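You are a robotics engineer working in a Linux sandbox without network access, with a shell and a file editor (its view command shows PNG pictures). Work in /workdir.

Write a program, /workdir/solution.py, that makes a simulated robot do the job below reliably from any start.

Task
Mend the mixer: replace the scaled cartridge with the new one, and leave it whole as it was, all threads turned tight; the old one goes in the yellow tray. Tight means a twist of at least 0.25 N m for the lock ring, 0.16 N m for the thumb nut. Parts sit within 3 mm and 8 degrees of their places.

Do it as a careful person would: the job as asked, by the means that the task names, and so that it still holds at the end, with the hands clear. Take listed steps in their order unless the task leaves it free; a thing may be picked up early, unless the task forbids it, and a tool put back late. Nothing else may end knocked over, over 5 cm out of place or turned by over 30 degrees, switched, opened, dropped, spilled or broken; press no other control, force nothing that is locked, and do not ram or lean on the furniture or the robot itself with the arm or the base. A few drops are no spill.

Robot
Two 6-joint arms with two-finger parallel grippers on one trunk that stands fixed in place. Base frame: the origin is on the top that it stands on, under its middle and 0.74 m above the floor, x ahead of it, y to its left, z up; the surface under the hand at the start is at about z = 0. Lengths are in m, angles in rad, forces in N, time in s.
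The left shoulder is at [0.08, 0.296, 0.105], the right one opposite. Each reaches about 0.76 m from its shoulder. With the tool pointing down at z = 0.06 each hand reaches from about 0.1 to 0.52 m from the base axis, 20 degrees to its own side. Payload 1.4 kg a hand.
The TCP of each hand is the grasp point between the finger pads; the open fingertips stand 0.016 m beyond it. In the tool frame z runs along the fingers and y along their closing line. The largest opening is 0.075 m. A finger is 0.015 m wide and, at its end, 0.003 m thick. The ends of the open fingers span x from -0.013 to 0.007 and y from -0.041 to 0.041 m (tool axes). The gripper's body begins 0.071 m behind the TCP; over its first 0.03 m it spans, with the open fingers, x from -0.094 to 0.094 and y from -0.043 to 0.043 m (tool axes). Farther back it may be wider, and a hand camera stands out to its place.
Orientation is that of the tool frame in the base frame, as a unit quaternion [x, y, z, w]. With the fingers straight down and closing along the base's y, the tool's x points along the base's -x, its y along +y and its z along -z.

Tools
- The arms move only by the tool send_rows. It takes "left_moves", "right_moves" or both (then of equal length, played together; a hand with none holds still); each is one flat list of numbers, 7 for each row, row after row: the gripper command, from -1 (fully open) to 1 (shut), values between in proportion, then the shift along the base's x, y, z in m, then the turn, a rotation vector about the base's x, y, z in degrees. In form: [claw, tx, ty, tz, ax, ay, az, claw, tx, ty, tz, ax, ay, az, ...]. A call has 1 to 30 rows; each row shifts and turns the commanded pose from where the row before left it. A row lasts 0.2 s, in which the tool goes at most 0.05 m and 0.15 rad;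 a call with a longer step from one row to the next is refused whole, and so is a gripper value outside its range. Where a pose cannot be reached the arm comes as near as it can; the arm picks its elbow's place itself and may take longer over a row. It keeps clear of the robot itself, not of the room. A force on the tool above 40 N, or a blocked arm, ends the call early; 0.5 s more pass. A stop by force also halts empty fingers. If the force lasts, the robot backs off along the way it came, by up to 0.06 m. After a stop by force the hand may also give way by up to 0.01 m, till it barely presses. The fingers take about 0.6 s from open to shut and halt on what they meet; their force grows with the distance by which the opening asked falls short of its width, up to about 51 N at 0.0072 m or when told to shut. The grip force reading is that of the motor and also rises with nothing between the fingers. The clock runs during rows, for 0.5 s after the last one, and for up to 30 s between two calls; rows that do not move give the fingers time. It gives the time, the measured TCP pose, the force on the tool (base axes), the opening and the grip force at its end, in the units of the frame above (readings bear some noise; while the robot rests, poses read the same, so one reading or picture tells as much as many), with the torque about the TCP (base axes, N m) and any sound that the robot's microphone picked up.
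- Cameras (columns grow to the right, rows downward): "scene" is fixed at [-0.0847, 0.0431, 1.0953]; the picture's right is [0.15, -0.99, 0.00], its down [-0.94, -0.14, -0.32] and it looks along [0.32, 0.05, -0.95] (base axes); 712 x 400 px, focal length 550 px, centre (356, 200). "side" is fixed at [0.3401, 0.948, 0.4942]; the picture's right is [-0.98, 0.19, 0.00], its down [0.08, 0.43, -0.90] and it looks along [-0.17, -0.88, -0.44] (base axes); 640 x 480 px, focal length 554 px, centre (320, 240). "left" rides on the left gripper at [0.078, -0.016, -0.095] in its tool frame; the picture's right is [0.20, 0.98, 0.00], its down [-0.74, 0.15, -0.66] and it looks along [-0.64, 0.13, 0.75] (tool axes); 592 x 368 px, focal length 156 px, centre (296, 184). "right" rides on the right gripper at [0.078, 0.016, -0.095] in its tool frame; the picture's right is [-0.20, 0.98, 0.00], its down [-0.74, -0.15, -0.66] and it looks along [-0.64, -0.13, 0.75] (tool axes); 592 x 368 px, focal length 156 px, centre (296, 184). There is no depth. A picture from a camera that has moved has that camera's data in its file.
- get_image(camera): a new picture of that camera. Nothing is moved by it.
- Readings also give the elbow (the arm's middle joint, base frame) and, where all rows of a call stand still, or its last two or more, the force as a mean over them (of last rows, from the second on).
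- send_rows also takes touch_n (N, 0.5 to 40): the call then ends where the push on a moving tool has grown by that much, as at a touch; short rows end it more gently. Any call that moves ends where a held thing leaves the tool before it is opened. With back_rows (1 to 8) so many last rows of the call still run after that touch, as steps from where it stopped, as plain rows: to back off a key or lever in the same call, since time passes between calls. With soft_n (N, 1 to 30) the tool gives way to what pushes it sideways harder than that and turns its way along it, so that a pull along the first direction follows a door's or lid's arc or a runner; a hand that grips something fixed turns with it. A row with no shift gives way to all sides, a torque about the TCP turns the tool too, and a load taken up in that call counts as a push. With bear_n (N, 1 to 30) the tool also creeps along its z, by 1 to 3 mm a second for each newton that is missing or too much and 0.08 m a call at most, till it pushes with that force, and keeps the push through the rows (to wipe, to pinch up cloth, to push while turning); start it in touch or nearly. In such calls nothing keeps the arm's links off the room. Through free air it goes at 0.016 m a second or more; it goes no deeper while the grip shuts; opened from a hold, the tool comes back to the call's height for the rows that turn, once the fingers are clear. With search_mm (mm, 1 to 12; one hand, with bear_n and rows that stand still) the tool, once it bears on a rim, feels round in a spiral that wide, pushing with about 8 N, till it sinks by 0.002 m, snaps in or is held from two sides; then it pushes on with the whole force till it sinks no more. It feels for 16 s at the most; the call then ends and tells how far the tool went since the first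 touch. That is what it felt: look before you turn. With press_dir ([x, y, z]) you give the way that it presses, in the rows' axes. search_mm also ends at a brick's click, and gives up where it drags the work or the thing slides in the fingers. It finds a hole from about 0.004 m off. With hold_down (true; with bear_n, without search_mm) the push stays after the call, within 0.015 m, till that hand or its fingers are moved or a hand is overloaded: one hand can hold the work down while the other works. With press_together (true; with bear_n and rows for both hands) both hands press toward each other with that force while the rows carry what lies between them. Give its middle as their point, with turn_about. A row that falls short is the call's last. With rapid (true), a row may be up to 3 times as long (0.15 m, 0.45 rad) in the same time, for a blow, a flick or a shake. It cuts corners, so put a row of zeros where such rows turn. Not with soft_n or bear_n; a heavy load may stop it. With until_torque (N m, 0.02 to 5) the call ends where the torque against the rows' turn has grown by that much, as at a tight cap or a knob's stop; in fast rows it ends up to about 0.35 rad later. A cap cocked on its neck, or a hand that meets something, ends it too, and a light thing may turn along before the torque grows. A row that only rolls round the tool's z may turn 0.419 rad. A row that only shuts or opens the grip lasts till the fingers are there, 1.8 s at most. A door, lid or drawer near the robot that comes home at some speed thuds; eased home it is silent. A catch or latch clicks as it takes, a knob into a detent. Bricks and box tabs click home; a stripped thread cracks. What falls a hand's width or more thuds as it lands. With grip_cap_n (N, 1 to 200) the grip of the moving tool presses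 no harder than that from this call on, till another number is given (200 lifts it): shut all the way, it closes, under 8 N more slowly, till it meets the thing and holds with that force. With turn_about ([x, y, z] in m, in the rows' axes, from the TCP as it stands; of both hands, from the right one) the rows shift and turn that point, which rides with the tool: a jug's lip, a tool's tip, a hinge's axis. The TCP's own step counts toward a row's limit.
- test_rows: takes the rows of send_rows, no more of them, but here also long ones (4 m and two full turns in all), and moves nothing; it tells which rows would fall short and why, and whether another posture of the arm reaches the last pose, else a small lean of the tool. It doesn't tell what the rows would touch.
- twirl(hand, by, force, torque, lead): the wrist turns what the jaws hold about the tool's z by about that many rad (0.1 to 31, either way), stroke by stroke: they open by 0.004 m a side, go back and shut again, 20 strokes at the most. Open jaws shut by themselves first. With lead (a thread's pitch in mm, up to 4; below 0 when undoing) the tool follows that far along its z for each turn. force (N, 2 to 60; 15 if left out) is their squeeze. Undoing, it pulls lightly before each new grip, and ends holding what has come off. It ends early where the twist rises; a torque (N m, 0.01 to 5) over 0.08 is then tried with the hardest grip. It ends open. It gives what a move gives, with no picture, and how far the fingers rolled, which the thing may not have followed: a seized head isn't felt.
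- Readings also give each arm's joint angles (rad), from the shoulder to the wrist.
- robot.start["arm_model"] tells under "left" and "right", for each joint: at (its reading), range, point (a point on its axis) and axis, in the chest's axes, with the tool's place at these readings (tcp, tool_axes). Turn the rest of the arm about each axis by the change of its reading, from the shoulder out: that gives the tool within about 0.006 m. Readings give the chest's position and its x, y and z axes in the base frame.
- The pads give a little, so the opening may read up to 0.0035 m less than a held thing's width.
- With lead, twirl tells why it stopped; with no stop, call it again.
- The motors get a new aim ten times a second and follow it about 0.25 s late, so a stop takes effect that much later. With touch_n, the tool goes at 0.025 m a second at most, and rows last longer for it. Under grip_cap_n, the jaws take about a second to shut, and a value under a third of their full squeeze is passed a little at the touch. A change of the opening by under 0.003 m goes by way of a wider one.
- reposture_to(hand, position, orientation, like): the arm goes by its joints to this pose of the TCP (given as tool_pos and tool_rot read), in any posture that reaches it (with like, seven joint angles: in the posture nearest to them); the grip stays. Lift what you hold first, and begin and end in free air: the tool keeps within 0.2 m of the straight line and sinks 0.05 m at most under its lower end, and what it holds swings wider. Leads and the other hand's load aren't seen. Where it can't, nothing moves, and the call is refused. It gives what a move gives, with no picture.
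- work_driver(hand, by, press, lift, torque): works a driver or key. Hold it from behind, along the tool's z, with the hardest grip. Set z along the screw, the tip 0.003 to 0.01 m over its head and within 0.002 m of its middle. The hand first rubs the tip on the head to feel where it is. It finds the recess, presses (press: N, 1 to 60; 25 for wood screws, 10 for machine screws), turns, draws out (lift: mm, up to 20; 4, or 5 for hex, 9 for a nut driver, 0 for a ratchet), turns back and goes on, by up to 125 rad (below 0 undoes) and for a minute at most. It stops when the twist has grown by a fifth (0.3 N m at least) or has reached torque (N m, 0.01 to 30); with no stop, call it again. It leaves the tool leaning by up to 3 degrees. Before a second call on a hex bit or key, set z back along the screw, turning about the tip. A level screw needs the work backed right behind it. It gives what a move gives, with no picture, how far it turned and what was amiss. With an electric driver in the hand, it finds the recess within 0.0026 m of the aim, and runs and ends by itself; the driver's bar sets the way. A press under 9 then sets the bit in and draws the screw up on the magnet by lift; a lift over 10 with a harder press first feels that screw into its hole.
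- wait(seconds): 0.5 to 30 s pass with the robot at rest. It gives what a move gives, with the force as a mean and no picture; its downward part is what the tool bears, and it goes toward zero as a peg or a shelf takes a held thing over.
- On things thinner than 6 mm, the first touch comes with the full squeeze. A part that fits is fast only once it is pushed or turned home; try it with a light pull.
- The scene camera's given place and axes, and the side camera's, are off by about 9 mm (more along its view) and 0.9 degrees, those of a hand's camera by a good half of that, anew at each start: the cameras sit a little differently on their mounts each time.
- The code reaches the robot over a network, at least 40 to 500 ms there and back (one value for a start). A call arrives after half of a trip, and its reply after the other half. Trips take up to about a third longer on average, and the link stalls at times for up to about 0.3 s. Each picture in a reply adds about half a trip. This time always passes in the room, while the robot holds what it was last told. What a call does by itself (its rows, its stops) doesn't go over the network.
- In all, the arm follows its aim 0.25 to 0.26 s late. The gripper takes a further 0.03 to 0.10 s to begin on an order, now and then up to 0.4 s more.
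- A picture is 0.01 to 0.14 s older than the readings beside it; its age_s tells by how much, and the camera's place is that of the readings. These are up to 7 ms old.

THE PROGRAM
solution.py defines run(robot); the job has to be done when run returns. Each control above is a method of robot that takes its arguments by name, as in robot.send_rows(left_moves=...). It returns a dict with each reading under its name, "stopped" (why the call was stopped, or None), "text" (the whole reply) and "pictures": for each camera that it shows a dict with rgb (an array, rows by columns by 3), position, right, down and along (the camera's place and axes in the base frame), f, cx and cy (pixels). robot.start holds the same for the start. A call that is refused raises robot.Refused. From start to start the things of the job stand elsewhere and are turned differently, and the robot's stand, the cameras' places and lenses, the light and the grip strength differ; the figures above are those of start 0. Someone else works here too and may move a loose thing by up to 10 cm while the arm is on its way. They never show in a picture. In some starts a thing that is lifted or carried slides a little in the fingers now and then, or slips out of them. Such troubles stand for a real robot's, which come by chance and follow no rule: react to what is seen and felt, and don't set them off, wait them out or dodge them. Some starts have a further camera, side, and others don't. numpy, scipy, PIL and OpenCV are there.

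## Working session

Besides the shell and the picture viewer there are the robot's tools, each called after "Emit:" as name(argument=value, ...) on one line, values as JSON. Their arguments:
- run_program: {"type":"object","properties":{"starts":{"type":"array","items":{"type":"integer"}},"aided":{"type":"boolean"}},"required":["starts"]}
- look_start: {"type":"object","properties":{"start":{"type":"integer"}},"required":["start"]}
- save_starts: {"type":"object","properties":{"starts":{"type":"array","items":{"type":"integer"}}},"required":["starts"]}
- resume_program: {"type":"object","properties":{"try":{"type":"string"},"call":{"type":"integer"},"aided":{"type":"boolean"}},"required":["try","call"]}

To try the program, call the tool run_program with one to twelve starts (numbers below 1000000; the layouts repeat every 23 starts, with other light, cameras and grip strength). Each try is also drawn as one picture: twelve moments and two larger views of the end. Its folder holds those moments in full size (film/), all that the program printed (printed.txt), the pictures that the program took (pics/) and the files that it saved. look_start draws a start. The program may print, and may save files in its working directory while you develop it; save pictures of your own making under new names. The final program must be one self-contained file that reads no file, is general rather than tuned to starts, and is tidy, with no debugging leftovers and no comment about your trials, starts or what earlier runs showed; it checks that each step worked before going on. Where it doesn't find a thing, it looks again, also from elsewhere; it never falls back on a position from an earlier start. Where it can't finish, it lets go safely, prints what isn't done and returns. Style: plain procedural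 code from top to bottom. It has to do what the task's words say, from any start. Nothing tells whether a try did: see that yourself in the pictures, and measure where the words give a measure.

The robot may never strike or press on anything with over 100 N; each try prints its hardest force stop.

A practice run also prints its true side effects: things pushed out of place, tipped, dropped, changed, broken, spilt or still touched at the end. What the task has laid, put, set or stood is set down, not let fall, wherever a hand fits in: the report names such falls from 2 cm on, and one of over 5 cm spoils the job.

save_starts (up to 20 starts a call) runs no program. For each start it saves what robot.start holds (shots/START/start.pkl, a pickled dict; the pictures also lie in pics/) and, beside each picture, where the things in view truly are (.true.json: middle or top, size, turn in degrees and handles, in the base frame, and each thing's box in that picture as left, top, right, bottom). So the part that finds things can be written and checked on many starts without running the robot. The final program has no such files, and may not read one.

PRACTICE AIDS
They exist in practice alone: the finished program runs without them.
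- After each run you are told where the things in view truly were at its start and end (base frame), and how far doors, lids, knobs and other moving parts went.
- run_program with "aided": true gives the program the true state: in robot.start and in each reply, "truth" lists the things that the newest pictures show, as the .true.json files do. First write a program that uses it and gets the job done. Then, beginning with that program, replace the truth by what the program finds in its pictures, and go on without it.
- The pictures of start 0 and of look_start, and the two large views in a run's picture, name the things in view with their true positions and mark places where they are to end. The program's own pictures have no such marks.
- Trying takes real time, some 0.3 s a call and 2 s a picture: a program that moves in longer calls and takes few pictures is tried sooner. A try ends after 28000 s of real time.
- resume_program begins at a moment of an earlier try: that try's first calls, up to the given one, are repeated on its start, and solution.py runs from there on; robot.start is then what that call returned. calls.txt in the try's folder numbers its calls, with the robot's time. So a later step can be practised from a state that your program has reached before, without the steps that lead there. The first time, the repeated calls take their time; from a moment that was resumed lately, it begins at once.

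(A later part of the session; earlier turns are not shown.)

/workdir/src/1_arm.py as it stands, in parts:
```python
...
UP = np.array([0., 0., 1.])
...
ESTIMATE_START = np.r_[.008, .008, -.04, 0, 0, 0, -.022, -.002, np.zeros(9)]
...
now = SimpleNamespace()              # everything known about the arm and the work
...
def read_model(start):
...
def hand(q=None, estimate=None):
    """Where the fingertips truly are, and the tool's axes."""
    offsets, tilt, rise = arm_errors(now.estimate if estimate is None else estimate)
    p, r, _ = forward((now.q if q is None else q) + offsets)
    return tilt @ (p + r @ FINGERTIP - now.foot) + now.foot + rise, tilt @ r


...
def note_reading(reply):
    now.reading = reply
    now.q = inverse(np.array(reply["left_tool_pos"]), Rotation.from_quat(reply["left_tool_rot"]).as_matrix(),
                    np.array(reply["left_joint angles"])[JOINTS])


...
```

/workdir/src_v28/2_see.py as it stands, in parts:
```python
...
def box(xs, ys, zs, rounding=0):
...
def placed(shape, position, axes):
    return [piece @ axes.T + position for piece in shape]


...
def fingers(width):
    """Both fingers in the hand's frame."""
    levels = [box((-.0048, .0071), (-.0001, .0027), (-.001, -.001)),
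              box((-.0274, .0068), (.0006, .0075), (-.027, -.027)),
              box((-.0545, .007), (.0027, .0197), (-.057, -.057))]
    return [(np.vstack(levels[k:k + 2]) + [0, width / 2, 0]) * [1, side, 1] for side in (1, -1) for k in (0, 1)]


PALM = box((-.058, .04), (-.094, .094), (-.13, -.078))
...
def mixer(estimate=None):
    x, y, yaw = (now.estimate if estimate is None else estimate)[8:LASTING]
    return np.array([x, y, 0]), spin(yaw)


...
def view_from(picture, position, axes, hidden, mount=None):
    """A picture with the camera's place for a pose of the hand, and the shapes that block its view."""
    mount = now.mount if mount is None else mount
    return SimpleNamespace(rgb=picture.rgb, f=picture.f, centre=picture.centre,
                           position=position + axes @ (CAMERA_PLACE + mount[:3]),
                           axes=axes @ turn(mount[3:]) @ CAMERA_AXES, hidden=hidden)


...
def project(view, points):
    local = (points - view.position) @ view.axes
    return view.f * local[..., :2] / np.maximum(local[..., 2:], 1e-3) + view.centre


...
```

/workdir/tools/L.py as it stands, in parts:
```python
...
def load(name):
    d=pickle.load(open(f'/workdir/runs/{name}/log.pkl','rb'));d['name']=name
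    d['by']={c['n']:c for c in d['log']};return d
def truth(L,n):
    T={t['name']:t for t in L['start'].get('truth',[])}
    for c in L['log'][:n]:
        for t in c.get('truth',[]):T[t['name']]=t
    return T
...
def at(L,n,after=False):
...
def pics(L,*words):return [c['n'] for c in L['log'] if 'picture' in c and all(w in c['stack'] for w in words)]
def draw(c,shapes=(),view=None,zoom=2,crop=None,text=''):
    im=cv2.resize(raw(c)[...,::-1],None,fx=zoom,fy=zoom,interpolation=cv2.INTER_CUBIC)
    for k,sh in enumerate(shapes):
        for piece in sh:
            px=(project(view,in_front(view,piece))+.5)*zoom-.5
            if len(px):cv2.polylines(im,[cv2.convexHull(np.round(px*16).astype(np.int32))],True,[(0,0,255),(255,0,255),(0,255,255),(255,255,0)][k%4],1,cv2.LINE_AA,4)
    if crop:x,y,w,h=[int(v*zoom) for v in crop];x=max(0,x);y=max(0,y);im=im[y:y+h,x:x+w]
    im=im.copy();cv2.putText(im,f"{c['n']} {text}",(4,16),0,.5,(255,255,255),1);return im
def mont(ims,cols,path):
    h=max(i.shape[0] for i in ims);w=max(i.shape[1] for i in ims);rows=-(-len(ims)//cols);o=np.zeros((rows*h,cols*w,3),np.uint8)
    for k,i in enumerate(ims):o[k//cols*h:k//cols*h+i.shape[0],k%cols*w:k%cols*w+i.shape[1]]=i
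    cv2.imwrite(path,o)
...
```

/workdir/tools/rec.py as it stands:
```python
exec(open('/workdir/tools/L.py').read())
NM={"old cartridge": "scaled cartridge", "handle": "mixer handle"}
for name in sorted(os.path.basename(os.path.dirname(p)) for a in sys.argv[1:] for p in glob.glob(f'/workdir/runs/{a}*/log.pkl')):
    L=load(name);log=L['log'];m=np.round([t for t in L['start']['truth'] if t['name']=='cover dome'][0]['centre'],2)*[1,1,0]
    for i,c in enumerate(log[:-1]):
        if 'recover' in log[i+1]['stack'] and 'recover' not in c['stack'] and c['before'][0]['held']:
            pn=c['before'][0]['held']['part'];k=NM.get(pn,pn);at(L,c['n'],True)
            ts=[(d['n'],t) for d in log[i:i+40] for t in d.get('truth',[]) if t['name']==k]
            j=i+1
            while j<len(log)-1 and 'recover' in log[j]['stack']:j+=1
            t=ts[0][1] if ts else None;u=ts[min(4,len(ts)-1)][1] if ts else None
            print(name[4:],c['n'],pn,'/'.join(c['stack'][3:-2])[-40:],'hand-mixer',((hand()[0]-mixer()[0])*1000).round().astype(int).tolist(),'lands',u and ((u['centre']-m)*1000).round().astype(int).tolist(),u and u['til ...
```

```bash
cd /workdir
cat > v/a.py <<'EOF'
exec(open('/workdir/tools/L.py').read())
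def crops(name,ns,key,size=110,zoom=2):
    L=load(name);out=[]
    for n in ns:
        c=L['by'][n];pic=at(L,n);t=truth(L,n)[key];view=view_from(pic,*hand(),[])
        m=np.round([t for t in L['start']['truth'] if t['name']=='cover dome'][0]['centre'],2)*[1,1,0]
        p=project(view,np.array([t['centre']])-m+mixer()[0])[0]
        out.append(draw(c,zoom=zoom,crop=(p[0]-size/2,p[1]-size/2,size,size),text='t%s'%t['tilt']))
    return out
L=load('029_start6');ns=[n for n in pics(L,'inspect') if 222<=n<=229 or 273<=n<=292 or 440<=n<=479]
print(ns);mont(crops('029_start6',ns[:24],'cover dome'),6,'v/a.png')
EOF
python3 v/a.py
```

```text
[222, 225, 227, 229, 273, 276, 278, 280, 285, 288, 290, 292, 440, 443, 445, 447, 455, 458, 460, 462, 472, 475, 477, 479]
```

View /workdir/v/a.png

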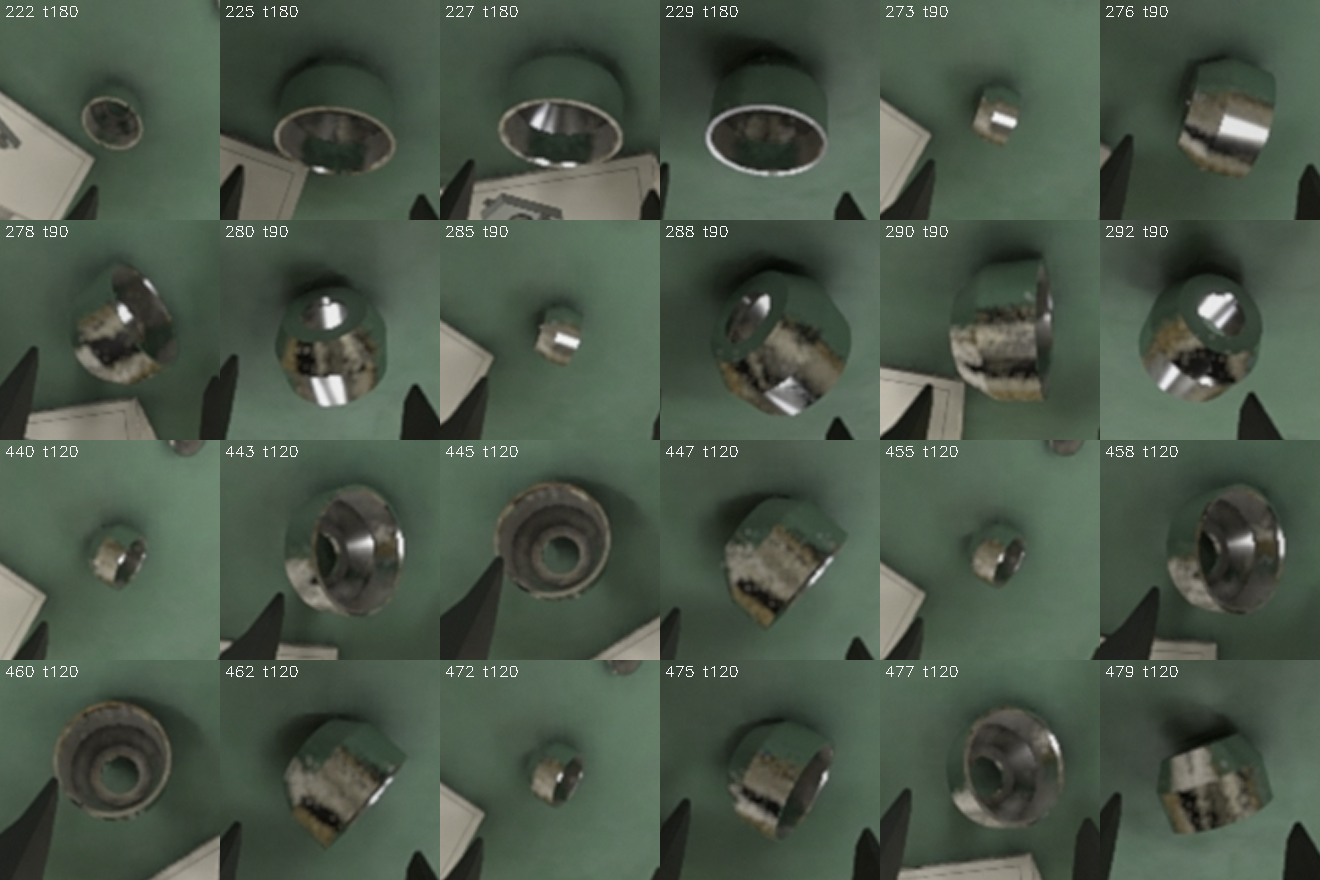

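```bash
cd /workdir && f(){ grep -v locate runs/029_start$1/trace.txt | awk -v a=$2 -v b=$3 '$1>=a && $1<=b' | grep -vE "track|search" | cut -c1-165; }; f 6 607 1000 | head -90; echo; f 3 145 258
```

```text
 607      at [191.9,-202.1,85.8] [163.6,-92.6,85.8] 0.0001
 607   RAISE Mishap the old cartridge slipped out of the fingers
 607  recover old cartridge t=1091
 610   let_go old cartridge [0.156, 0.076, 0.017] yaw -101.0 tilt 90 age 0
 610   stand_up old cartridge t=1096
 614    choose_grip [180.  37.] roll 46
 619    inspect old cartridge/90 n=95 share 0.68 score 0.68 x [217.5,59.4,-0.0] size 0.006 true-est [-13.3,-16.3,-1.6] yaw 180 tilt 90 age 0
 619    pick_up old cartridge t=1118
 624     choose_grip [180.  37.] roll 46
 631     inspect old cartridge/90 n=105 share 0.70 score 0.70 x [215.3,61.1,0.9] size -0.002 true-est [-7.3,16.9,-2.5] yaw 180 tilt 90 age 0
 631     choose_grip [180.  37.] roll 46
 638     press_down True z 6.5 F [-1.8, 1.8, 9.9] 
 639     feel_table z 1.6 lowest 2.8 old cartridge/90 n=83 share 0.76 score 0.76 x [215.5,60.0,1.6] size 0.001 true-est [-18.3,5.4,-3.3] yaw 179 tilt 90 age 0
 643     close_on True w 0.0336 f 52 hand [193.3,64.5,15.7]
 643     hold [-9.9,-0.0,24.9] HELD true-est [-19.0,6.2,-3.3] yaw 180 tilt 90 age 0
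 644    tip_upright  t=1167
 653     free_spot [317.2,454.5,0.0]
 656     press_down True z 28.8 F [-3.9, -5.4, 2.5] HELD true-est [6.8,16.4,-0.5] yaw 131 tilt 18 age 0
 661     let_go old cartridge [0.32, 0.527, 0.018] yaw 9.0 tilt 90 age 0
 665    choose_grip [ 0. 13.] roll 67
 672    inspect old cartridge/90 n=96 share 0.96 score 0.96 x [344.8,484.1,2.5] size -0.014 true-est [13.7,10.5,-3.1] yaw -1 tilt 90 age 0
 672    pick_up old cartridge t=1224
 677     choose_grip [ 0. 13.] roll 68
 684     inspect old cartridge/90 n=93 share 0.90 score 0.90 x [344.5,484.2,2.1] size -0.016 true-est [13.6,10.6,-2.7] yaw -1 tilt 90 age 0
 684     choose_grip [ 0. 13.] roll 67
 692     press_down True z 2.7 F [1.9, -1.2, 7.0] 
 693     feel_table z 0.9 lowest 2.1 old cartridge/90 n=79 share 0.77 score 0.77 x [344.1,484.6,0.9] size -0.009 true-est [2.9,16.6,-1.6] yaw -1 tilt 90 age 0
 697     close_on True w 0.0356 f 52 hand [340.4,506.0,14.1]
 697     hold [23.6,-0.0,8.2] HELD true-est [2.5,17.3,-1.5] yaw -1 tilt 90 age 0
 698     !! ['go', 'follow', 'send', 'send'] stopped in row 10 (left hand): the held thing left the tool; the commanded pose is now the measured one ['stopped in row
 698     RAISE Mishap the old cartridge slipped out of the fingers
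 698  recover old cartridge t=1273
 701   let_go old cartridge [0.336, 0.552, 0.016] yaw -161.0 tilt 90 age 0
 701   stand_up old cartridge t=1278
 705    choose_grip [  0. -24.] roll 77
 710    inspect old cartridge/90 n=70 share 0.61 score 0.61 x [368.4,509.6,2.9] size -0.021 true-est [-15.5,8.9,-5.5] yaw 179 tilt 90 age 0
 710    pick_up old cartridge t=1303
 715     choose_grip [  0. -24.] roll 78
 722     inspect old cartridge/90 n=89 share 0.85 score 0.85 x [368.2,510.7,2.6] size -0.023 true-est [14.4,10.1,-5.3] yaw 179 tilt 90 age 0
 722     choose_grip [  0. -24.] roll 76
 726     press_down True z 26.7 F [-6.3, -6.0, 0.7] 
 727     feel_table z 19.6 lowest 25.9 old cartridge/90 n=78 share 0.69 score 0.69 x [368.3,509.8,19.6] size -0.114 true-est [7.6,16.2,-22.3] yaw 179 tilt 90 age 0
 730     close_on False w 0.0000 f 40 hand [361.1,529.1,39.0]
 736     choose_grip [ 0. 13.] roll 66
 743     inspect old cartridge/90 n=48 share 0.42 score 0.42 x [384.1,514.4,5.0] size 0.009 true-est [14.7,12.3,-2.7] yaw -178 tilt 83 age 0
 743     choose_grip [ 0. 13.] roll 68
 747     press_down True z 23.4 F [-1.6, 0.3, 4.1] 
 748     feel_table z 16.9 lowest 22.7 old cartridge/90 n=66 share 0.62 score 0.62 x [389.6,505.9,16.9] size -0.084 true-est [14.1,19.6,-14.6] yaw 179 tilt 83 age 0
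 752     close_on False w 0.0001 f 40 hand [386.6,528.6,44.1]
 758     choose_grip [ 0. 13.] roll 63
 765     inspect old cartridge/90 n=54 share 0.55 score 0.55 x [382.6,516.9,4.8] size 0.015 true-est [14.5,12.3,-3.5] yaw -179 tilt 84 age 0
 765     choose_grip [ 0. 13.] roll 64
 772     press_down True z 13.6 F [-1.5, -0.1, 3.8] 
 773     feel_table z 9.2 lowest 12.6 old cartridge/90 n=74 share 0.70 score 0.70 x [383.8,513.3,9.2] size -0.035 true-est [6.2,18.1,-7.9] yaw 179 tilt 84 age 0
 778     close_on True w 0.0332 f 52 hand [379.1,535.9,22.4]
 778     hold [26.9,-0.0,9.0] HELD true-est [7.6,18.3,-5.2] yaw 179 tilt 83 age 0
 779    park  t=1437
 788     free_spot [354.6,425.0,0.0]
 792     press_down True z 6.6 F [0.3, 0.9, 5.9] HELD true-est [10.0,17.7,-4.3] yaw 180 tilt 83 age 0
 795     let_go old cartridge [0.326, 0.473, 0.021] yaw -168.0 tilt 83 age 0
 795    pick_up old cartridge t=1463
 799     choose_grip [  0. -24.] roll 74
 806     inspect old cartridge/90 n=47 share 0.42 score 0.42 x [353.2,429.4,4.8] size -0.028 true-est [14.7,14.2,-2.4] yaw -177 tilt 83 age 0
 806     choose_grip [  0. -24.] roll 75
 813     press_down True z 9.0 F [1.4, 0.8, 6.2] 
 814     feel_table z 6.0 lowest 7.9 old cartridge/90 n=100 share 0.88 score 0.88 x [353.2,428.6,6.0] size -0.019 true-est [6.5,16.2,-3.7] yaw 179 tilt 83 age 0
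 818     close_on True w 0.0334 f 52 hand [346.8,448.7,17.2]
 818     hold [14.3,-0.0,18.4] HELD true-est [6.0,14.0,-4.0] yaw 178 tilt 83 age 4
 819    tip_upright  t=1509
 828     free_spot [345.1,445.3,0.0]
 833     press_down True z -0.2 F [0.2, 3.7, 6.6] HELD true-est [-42.5,-0.2,-25.3] yaw -25 tilt 83 age 19
 838     let_go old cartridge [0.326, 0.473, 0.021] yaw -168.0 tilt 83 age 24
 842    choose_grip [ 0. 13.] roll 8
 849    inspect old cartridge/0 n=86 share 0.67 score 0.67 x [338.3,461.2,4.1] size -0.035 true-est [13.2,9.2,-26.1] yaw -78 tilt 83 age 35
 849  discard old cartridge t=1570
 853   see_tray [166.0,-92.0,0.0] true [0.143, -0.082, 0.013]
 853   pick_up old cartridge t=1579
 857    choose_grip [30. 13.] roll -0
 864    inspect old cartridge/0 n=89 share 0.70 score 0.70 x [337.6,461.5,3.0] size -0.034 true-est [11.4,10.3,-25.0] yaw -78 tilt 83 age 50
 864    choose_grip [30. 13.] roll -0
 870    close_on True w 0.0181 f 52 hand [339.7,462.0,50.7]
 870    hold [13.3,-0.0,45.6] HELD true-est [-2.9,15.7,-25.2] yaw -78 tilt 83 age 56
 871    RAISE Mishap the old cartridge slid in the fingers
 871  recover old cartridge t=1610
 872   park  t=1612
 881    free_spot [334.3,464.8,0.0]
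 887    press_down True z -7.2 F [2.6, 1.8, 10.9] HELD true-est [4.4,9.6,-14.8] yaw -109 tilt 83 age 73
 890    let_go old cartridge [0.326, 0.473, 0.021] yaw -168.0 tilt 83 age 76
 890   stand_up old cartridge t=1636
 894    choose_grip [ 0. 13.] roll 7

 145    !! ['travel', 'follow', 'send', 'send'] None ['heard: thud']
 145       at [-8.4,32.9,189.5] [272.6,181.1,189.5] 0.0
 145    RAISE Mishap the handle slipped out of the fingers
 145  recover handle t=281
 147   let_go handle [0.18, 0.013, 0.007] yaw 10.0 tilt 11 age 0
 152   bearing -180 blue 0.00 true [126.0, 100.0]
 158   close_on False w 0.0000 f 41 hand [-28.0,-0.0,132.8]
 161   let_go handle [0.18, 0.013, 0.007] yaw 10.0 tilt 11 age 0
 161   stand_up handle t=299
 165    choose_grip [180.  13.] roll -14
 172    inspect handle/180 n=58 share 0.46 score 0.46 x [167.9,43.4,3.3] size -0.037 true-est [5.7,3.4,-6.3] yaw -180 tilt 11 age 0
 172    pick_up handle t=339
 177     choose_grip [ 0. 13.] roll -13
 184     inspect handle/180 n=72 share 0.45 score 0.45 x [167.2,43.2,3.2] size -0.010 true-est [6.9,4.2,-6.2] yaw -179 tilt 11 age 0
 184     choose_grip [ 0. 13.] roll -14
 190     press_down True z 2.7 F [1.7, -0.2, 7.5] 
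 191     feel_table z 1.4 lowest 2.2 handle/180 n=96 share 0.59 score 0.59 x [166.4,41.9,1.4] size -0.003 true-est [-1.4,9.0,-4.4] yaw -179 tilt 11 age 0
 194     close_on True w 0.0213 f 53 hand [175.0,-11.4,3.0]
 194     hold [51.3,0.0,-9.1] HELD true-est [-3.4,8.2,-3.4] yaw -180 tilt 11 age 0
 195    park  t=390
 198     free_spot [291.9,548.7,0.0]
 203     press_down True z 0.2 F [0.6, 2.6, 7.4] HELD true-est [-1.3,-4.7,-3.2] yaw 180 tilt 11 age 0
 206     let_go handle [0.275, 0.576, 0.007] yaw -143.0 tilt 11 age 0
 206    pick_up handle t=412
 210     choose_grip [  0. -24.] roll 81
 217     inspect handle/180 n=78 share 0.52 score 0.52 x [290.1,547.8,4.5] size -0.042 true-est [-2.8,-3.6,-7.5] yaw -179 tilt 11 age 0
 217     choose_grip [  0. -24.] roll 79
 223     press_down True z 5.7 F [-0.1, -0.1, 5.3] 
 224     feel_table z 4.1 lowest 5.1 handle/180 n=96 share 0.62 score 0.62 x [291.6,546.1,4.1] size -0.004 true-est [2.0,-4.5,-7.1] yaw -180 tilt 11 age 0
 228     close_on True w 0.0214 f 53 hand [258.3,589.9,7.4]
 228     hold [49.3,-0.0,24.5] HELD true-est [1.9,-4.8,-7.9] yaw -179 tilt 11 age 0
 229    tip_upright  t=462
 235     free_spot [177.2,640.4,0.0]
 240     press_down True z 11.9 F [-1.0, 4.1, 9.4] HELD true-est [6.3,3.6,-3.4] yaw -179 tilt 46 age 0
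 245     let_go handle [0.102, 0.656, 0.007] yaw 81.0 tilt 11 age 0
 249    choose_grip [ 0. 13.] roll 84
 256    inspect handle/0 n=125 share 0.70 score 0.64 x [66.6,658.5,-0.8] size 0.006 true-est [-2.9,-2.4,1.1] yaw 0 tilt 11 age 0
 256  remove handle t=546
 256  remove cover dome t=546
```

```bash
cd /workdir && ls runs/027_start12/ runs/027_start12/film | head -40; cat > v/a.py <<'EOF'
exec(open('/workdir/tools/L.py').read())
st=pickle.load(open('shots/0/start.pkl','rb'));read_model(st);note_reading(st);now.estimate=ESTIMATE_START*0
ims=[]
for cam in ('side','scene'):
    p=st['pictures'][cam];Z=4
    view=SimpleNamespace(f=p['f'],centre=np.array([p['cx'],p['cy']])-.5,position=np.array(p['position']),axes=np.array([p['right'],p['down'],p['along']]).T)
    im=cv2.resize(np.asarray(p['rgb'])[...,::-1],None,fx=Z,fy=Z,interpolation=cv2.INTER_CUBIC)
    for col,sh in (((0,255,255),fingers(.075)),((0,0,255),[PALM]),((255,0,255),[box((-.094,.094),(-.043,.043),(-.115,-.085))]),((255,255,0),[box((.055,.1),(-.04,.008),(-.135,-.09))])):
        for piece in placed(sh,*hand()):
            px=(project(view,piece)+.5)*Z
            cv2.polylines(im,[cv2.convexHull(np.round(px).astype(np.int32))],True,col,1,cv2.LINE_AA)
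    c=(project(view,hand()[0][None]+UP*.09)[0]*Z).astype(int);ims.append(im[max(c[1]-380,0):c[1]+380,c[0]-380:c[0]+380])
mont(ims,2,'v/a.png')
EOF
python3 v/a.py
```

```text
runs/027_start12/:
calls.txt
film
film.png
log.pkl
pics
printed.txt
solution.py
trace.txt

runs/027_start12/film:
00_0s.png
01_52s.png
02_89s.png
03_149s.png
04_253s.png
05_434s.png
06_621s.png
07_865s.png
08_1077s.png
09_1334s.png
10_1559s.png
11_1874s.png
```

View /workdir/v/a.png

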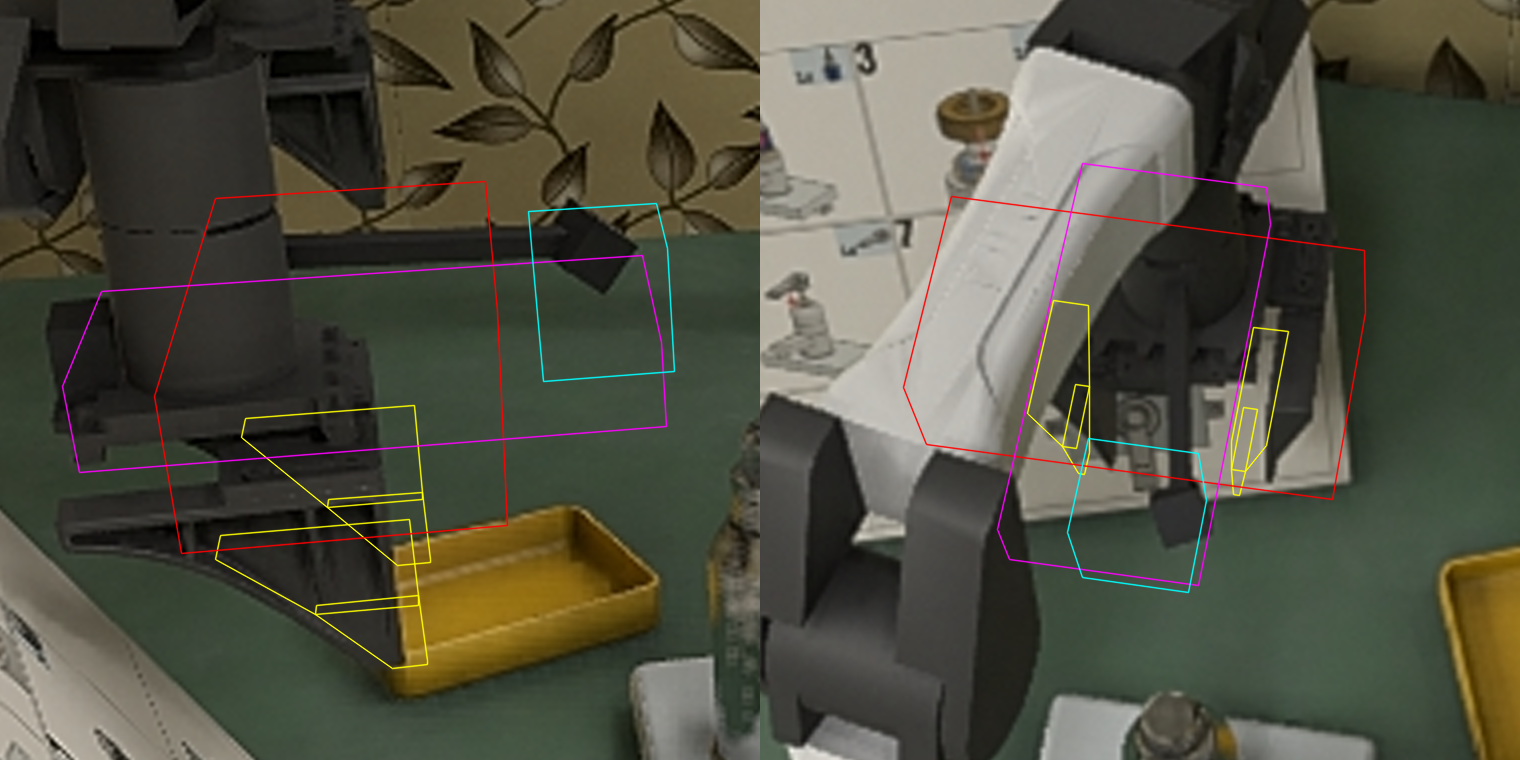

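```bash
cd /workdir && cat mk.sh && wc -l src/*.py && cat src/1_arm.py
```

```text
#!/bin/bash
cd /workdir
if [ "$1" = final ]; then cat src/*.py > solution.py; else cat src/*.py dev/spy.py $2 > solution.py; fi
python3 -c "import ast;ast.parse(open('solution.py').read())" && wc -l solution.py
python3 tools/lint.py solution.py
  349 src/1_arm.py
  360 src/2_see.py
  283 src/3_find.py
  491 src/4_job.py
 1483 total
"""Replace the cartridge of a mixer tap, using the left arm and its camera.

The arm is soft and its readings are off, so its errors are estimated from the outline of the
mixer's base plate, its aim leads it by the joints' friction, and every contact is made by pressing
gently until the hand stops sinking. Lengths are in m, angles in rad.
"""
from contextlib import suppress
from types import SimpleNamespace

import cv2
import numpy as np
from scipy.ndimage import gaussian_filter1d
from scipy.optimize import least_squares
from scipy.spatial.transform import Rotation

deg = np.radians
UP = np.array([0., 0., 1.])
JOINTS = [0, 1, 3, 4, 5, 6]          # the entries of a joint reading that are real joints
FINGERTIP = np.array([0., 0., .014])  # from the TCP; "the hand" always means this point
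FULL_OPENING = .075
FULL_GRIP = 200
LEAN = deg(13)                       # the wrist reaches above the mixer only with the tool leaning
STRAIGHTEST = .55                    # the elbow's reading at the longest reach that is used
FRICTION = np.array([.004, .0145, .015, .012, .009, .009])   # how far each joint stops short of its aim
SAG = np.array([0, .0023, .003, .0012, 0, 0])                # and how far it hangs
TRAVEL_HEIGHT = .19
TRAVEL_RADIUS = .26

# What is estimated: offsets of joints 2 to 6, tilt of the arm's foot (2), its height, the mixer's
# x, y and turn, and the play of each joint at the moment of the newest picture.
LASTING = 11
ESTIMATE_START = np.r_[.008, .008, -.04, 0, 0, 0, -.022, -.002, np.zeros(9)]
ESTIMATE_SPREAD = np.r_[.012, .012, .03, .02, .06, .008, .01, .004, .015, .015, .1,
                        .003, .001, .001, .002, .002, .002]

now = SimpleNamespace()              # everything known about the arm and the work


class Stuck(Exception):
    """A step cannot be done."""


class Mishap(Stuck):
    """A step went wrong in a way that allows another try."""


# ---------------------------------------------------------------- geometry

def turn(vector):
    return Rotation.from_rotvec(vector).as_matrix()


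def turn_vector(matrix):
    return Rotation.from_matrix(matrix).as_rotvec()


def spin(yaw):
    return turn(UP * yaw)


def tool_axes(yaw, lean=LEAN):
    """Fingers down, leaning outward along the heading `yaw` and closing across it."""
    return spin(yaw) @ turn([0, -lean, 0]) @ np.diag([-1., 1., -1.])


def heading(axes):
    return np.arctan2(-axes[0, 1], axes[1, 1])


def wrap(angle):
    return (angle + np.pi) % (2 * np.pi) - np.pi


def at_height(point, z):
    return np.array([point[0], point[1], z])


def around_arm(radius, azimuth, z):
    return now.foot + [radius * np.cos(azimuth), radius * np.sin(azimuth), z]


def azimuth_of(point):
    return np.arctan2(point[1] - now.foot[1], point[0] - now.foot[0])


def apart(a, b):
    return np.hypot(a[0] - b[0], a[1] - b[1])


def nearest_rotation(matrix):
    u, _, vt = np.linalg.svd(np.array(matrix, float))
    return u @ vt


# ---------------------------------------------------------------- kinematics

def read_model(start):
    model, chest = start["arm_model"]["left"], np.array(start["chest position"])
    axes = np.array(model["axis"])[JOINTS]
    now.joint_axes = axes / np.linalg.norm(axes, axis=1, keepdims=True)
    now.joint_points = np.array(model["point"])[JOINTS] + chest
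    now.home = np.array(model["at"])[JOINTS]
    now.home_pose = np.array(model["tcp"]) + chest, nearest_rotation(model["tool_axes"]).T
    now.limits = np.array(model["range"])[JOINTS].T
    now.foot = at_height(now.joint_points[0], 0)


def forward(q):
    """Position, axes and Jacobian of the TCP as the robot itself reckons them."""
    rotation, shift, axes, points = np.eye(3), np.zeros(3), [], []
    for axis, point, step in zip(now.joint_axes, now.joint_points,
                                 turn(now.joint_axes * (q - now.home)[:, None])):
        axes.append(rotation @ axis)
        points.append(rotation @ point + shift)
        rotation = rotation @ step
        shift = points[-1] - rotation @ point
    tcp = rotation @ now.home_pose[0] + shift
    jacobian = np.hstack([np.cross(axes, tcp - np.array(points)), axes]).T
    return tcp, rotation @ now.home_pose[1], jacobian


def inverse(position, axes, q):
    q = np.array(q, float)
    for _ in range(60):
        p, r, jacobian = forward(q)
        error = np.r_[position - p, turn_vector(axes @ r.T)]
        if np.abs(error).max() < 1e-6:
            break
        step = np.linalg.solve(jacobian.T @ jacobian + 1e-6 * np.eye(6), jacobian.T @ error)
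        q += step * min(1, .4 / np.abs(step).max())
    q[5] = wrap(q[5])
    return q


def arm_errors(estimate):
    return np.r_[0, estimate[:5]] + estimate[LASTING:], turn([estimate[5], estimate[6], 0]), UP * estimate[7]


def hand(q=None, estimate=None):
    """Where the fingertips truly are, and the tool's axes."""
    offsets, tilt, rise = arm_errors(now.estimate if estimate is None else estimate)
    p, r, _ = forward((now.q if q is None else q) + offsets)
    return tilt @ (p + r @ FINGERTIP - now.foot) + now.foot + rise, tilt @ r


def joints_for(position, axes, q=None):
    """Joint readings that put the hand there. Where the arm cannot, the tool leans outward more."""
    if q is None:
        q = now.home + np.r_[azimuth_of(now.home_pose[0]) - azimuth_of(position), np.zeros(5)]
    offsets, tilt, rise = arm_errors(now.estimate)
    position, axes, q = tilt.T @ (position - now.foot - rise) + now.foot, tilt.T @ axes, q + offsets
    across = spin(azimuth_of(position))[:, 1]
    for _ in range(25):
        found = inverse(position - axes @ FINGERTIP, axes, q)
        if found[2] < STRAIGHTEST or np.linalg.norm(forward(found)[0] + axes @ FINGERTIP - position) > 1e-4:
            more = .04
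        else:
            q, more = found, .55 * (found[3] - offsets[3] - (now.limits[1, 3] - .05))
        if more < 5e-5:
            break
        axes = turn(-more * across) @ axes
    return q - offsets


def reachable(position, axes):
    q = joints_for(position, axes)
    p, r = hand(q)
    return (np.all(q > now.limits[0] + .02) and np.all(q < now.limits[1] - .02)
            and np.linalg.norm(p - position) < .001 and np.linalg.norm(turn_vector(r @ axes.T)) < deg(1))


# ---------------------------------------------------------------- motion

def note_reading(reply):
    now.reading = reply
    now.q = inverse(np.array(reply["left_tool_pos"]), Rotation.from_quat(reply["left_tool_rot"]).as_matrix(),
                    np.array(reply["left_joint angles"])[JOINTS])


def opening():
    return now.reading["left_gripper_width"]


def twist():
    return now.reading["left_ft_torque"][2]


def reposture(side, position, axes, **options):
    note_reading(now.robot.reposture_to(hand=side, position=[float(v) for v in position],
                                        orientation=Rotation.from_matrix(axes).as_quat().tolist(), **options))


def check_hold():
    """Notice from the opening that the held part has slid far down the fingers, or out of them."""
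    if now.held and opening() < now.held.width - .004:
        part, (p, r) = now.held.part, hand()
        if opening() > .002:
            now.held.width = opening()
            now.held.position -= r.T @ UP * (top(part.form.solid) - part.form.grip[2])
            raise Mishap(f"the {part.name} slid in the fingers")
        now.held, part.place = None, (at_height(p, 0), spin(heading(r)))
        raise Mishap(f"the {part.name} slipped out of the fingers")


def send(rows, **options):
    """Play rows. True if all of them were played."""
    for first in range(0, len(rows), 30):
        note_reading(now.robot.send_rows(left_moves=np.ravel(rows[first:first + 30]).tolist(),
                                         grip_cap_n=now.squeeze, **options))
        now.heard += now.reading["text"]
        if now.reading["stopped"] or "out of reach" in now.reading["text"]:
            now.aim = now.q
            return False
    return True


def leading(goal, start, lead):
    """How far the aim has to lead each joint that is to move. The shoulder's load grows with the reach."""
    load = np.r_[1, apart(forward(goal)[0], now.foot) / .3, 1, 1, 1, 1]
    return np.where(np.abs(goal - start) > 7e-4, (np.sign(goal - start) * FRICTION - SAG) * load, lead)


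def within_limits(q, margin=.006):
    return np.clip(q, now.limits[0] + margin, now.limits[1] - margin)


def settle(q):
    """Go to joint readings close by. This sets the aim absolutely, whereas rows only shift it."""
    aim = within_limits(q + leading(q, now.q, np.clip(now.aim - now.q, -.7 * FRICTION, .7 * FRICTION)), .03)
    try:
        reposture("left", *forward(aim)[:2], like=np.insert(aim, 2, 0).tolist())
    except now.robot.Refused:
        follow([q])
        return
    now.aim = now.q if now.reading["stopped"] else aim
    check_hold()


def follow(path):
    """Go through joint readings; a plain number in the path is an opening for the fingers."""
    rows, aim, at = [], now.aim, now.q
    lead = aim - at
    for item in path:
        if np.isscalar(item):
            rows += [[now.claw] + [0] * 6] * bool(rows)
            now.claw = float(np.clip(1 - 2 * item / FULL_OPENING, -1, 1))
            rows.append([now.claw] + [0] * 6)
            continue
        lead, at = leading(item, at, lead), np.where(np.abs(item - at) > 7e-4, item, at)
        goal = within_limits(at + lead)
        (p0, r0, _), (p1, r1, _) = forward(aim), forward(goal)
        shift, rotation = p1 - p0, turn_vector(r1 @ r0.T)
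        count = int(max(np.linalg.norm(shift) / .049, np.linalg.norm(rotation) / .149)) + 1
        rows += [[now.claw, *shift / count, *np.degrees(rotation) / count]] * count
        aim = goal
    now.aim = aim
    done = send(rows + [[now.claw] + [0] * 6])
    check_hold()
    return done


def through(poses, q=None):
    path = [now.q if q is None else q]
    for position, axes in poses:
        path.append(joints_for(position, axes, path[-1]))
    return path[1:]


def straight(position, axes, step):
    p, r = hand()
    rotation = turn_vector(axes @ r.T)
    count = int(max(np.linalg.norm(position - p) / step, np.linalg.norm(rotation) / .1)) + 1
    return through((p + (position - p) * t, turn(rotation * t) @ r) for t in np.arange(1, count + 1) / count)


def arc(position, first, last):
    """The hand's path for turning about the upright through `position` between two headings."""
    count = int(abs(last - first) / .125) + 1
    return through((position, tool_axes(yaw)) for yaw in np.linspace(first, last, count + 1)[1:])


def sweep(first, last):
    """An even path between two joint readings."""
    count = int(np.linalg.norm(last - first) / .125) + 1
    return list(np.linspace(first, last, count + 1)[1:])


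def go(position, axes, step=.02):
    return follow(straight(position, axes, step))


def nudge(position, axes, tries=1):
    for _ in range(tries):
        settle(joints_for(position, axes, now.q))
        if np.linalg.norm(hand()[0] - position) < .002:
            break


def grip(width, squeeze=FULL_GRIP):
    now.squeeze = squeeze
    follow([width])


def rise(height=TRAVEL_HEIGHT):
    p, r = hand()
    if p[2] < height - .01 and not go(at_height(p, height), r, .012):
        raise Stuck("the hand is caught")


def travel(position, axes):
    """Go over everything on the table to a pose, coming down to it from above."""
    now.estimate[LASTING:] = 0
    for _ in range(2):
        rise()
        above = at_height(position, max(TRAVEL_HEIGHT, position[2]))
        stops = [now.q, joints_for(above, axes)]
        azimuths = azimuth_of(hand()[0]), azimuth_of(position)
        if max(azimuths) > 0 and min(azimuths) < deg(55) and abs(azimuths[1] - azimuths[0]) > deg(25):
            inner = sorted(np.clip(deg([0, 50]), min(azimuths), max(azimuths)), key=lambda a: abs(a - azimuths[0]))
            stops[1:1] = [joints_for(around_arm(TRAVEL_RADIUS, a, above[2]), tool_axes(a)) for a in inner]
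        path = [q for first, last in zip(stops, stops[1:]) for q in sweep(first, last)]
        heights = np.linspace(above[2], position[2], int((above[2] - position[2]) / .025) + 2)[1:]
        if follow(path + through(((at_height(position, z), axes) for z in heights), stops[-1])):
            return nudge(position, axes)
        relax()
    raise Stuck("the arm cannot get to " + str(np.round(position, 2)))


def swivel(position, axes):
    """Turn the wrist at the present height, the way that it can turn, then sink to a pose."""
    last = joints_for(at_height(position, max(position[2], hand()[0][2])), axes)
    follow(sweep(now.q, last) + through([(position, axes)], last))


def press_down(position, axes, lowest=-.02, push=.0065):
    """Sink along the upright through `position` until something stops the hand, which then presses
    with about 1 N for each mm of `push`. False if nothing did above the height `lowest`."""
    while hand()[0][2] > lowest:
        before = hand()[0][2]
        go(at_height(position, before - push), axes, .005)
        if before - hand()[0][2] < .002:
            return True
    return False


def relax():
    """Stay in place and stop pressing."""
    now.aim = now.q
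    settle(now.q)
```

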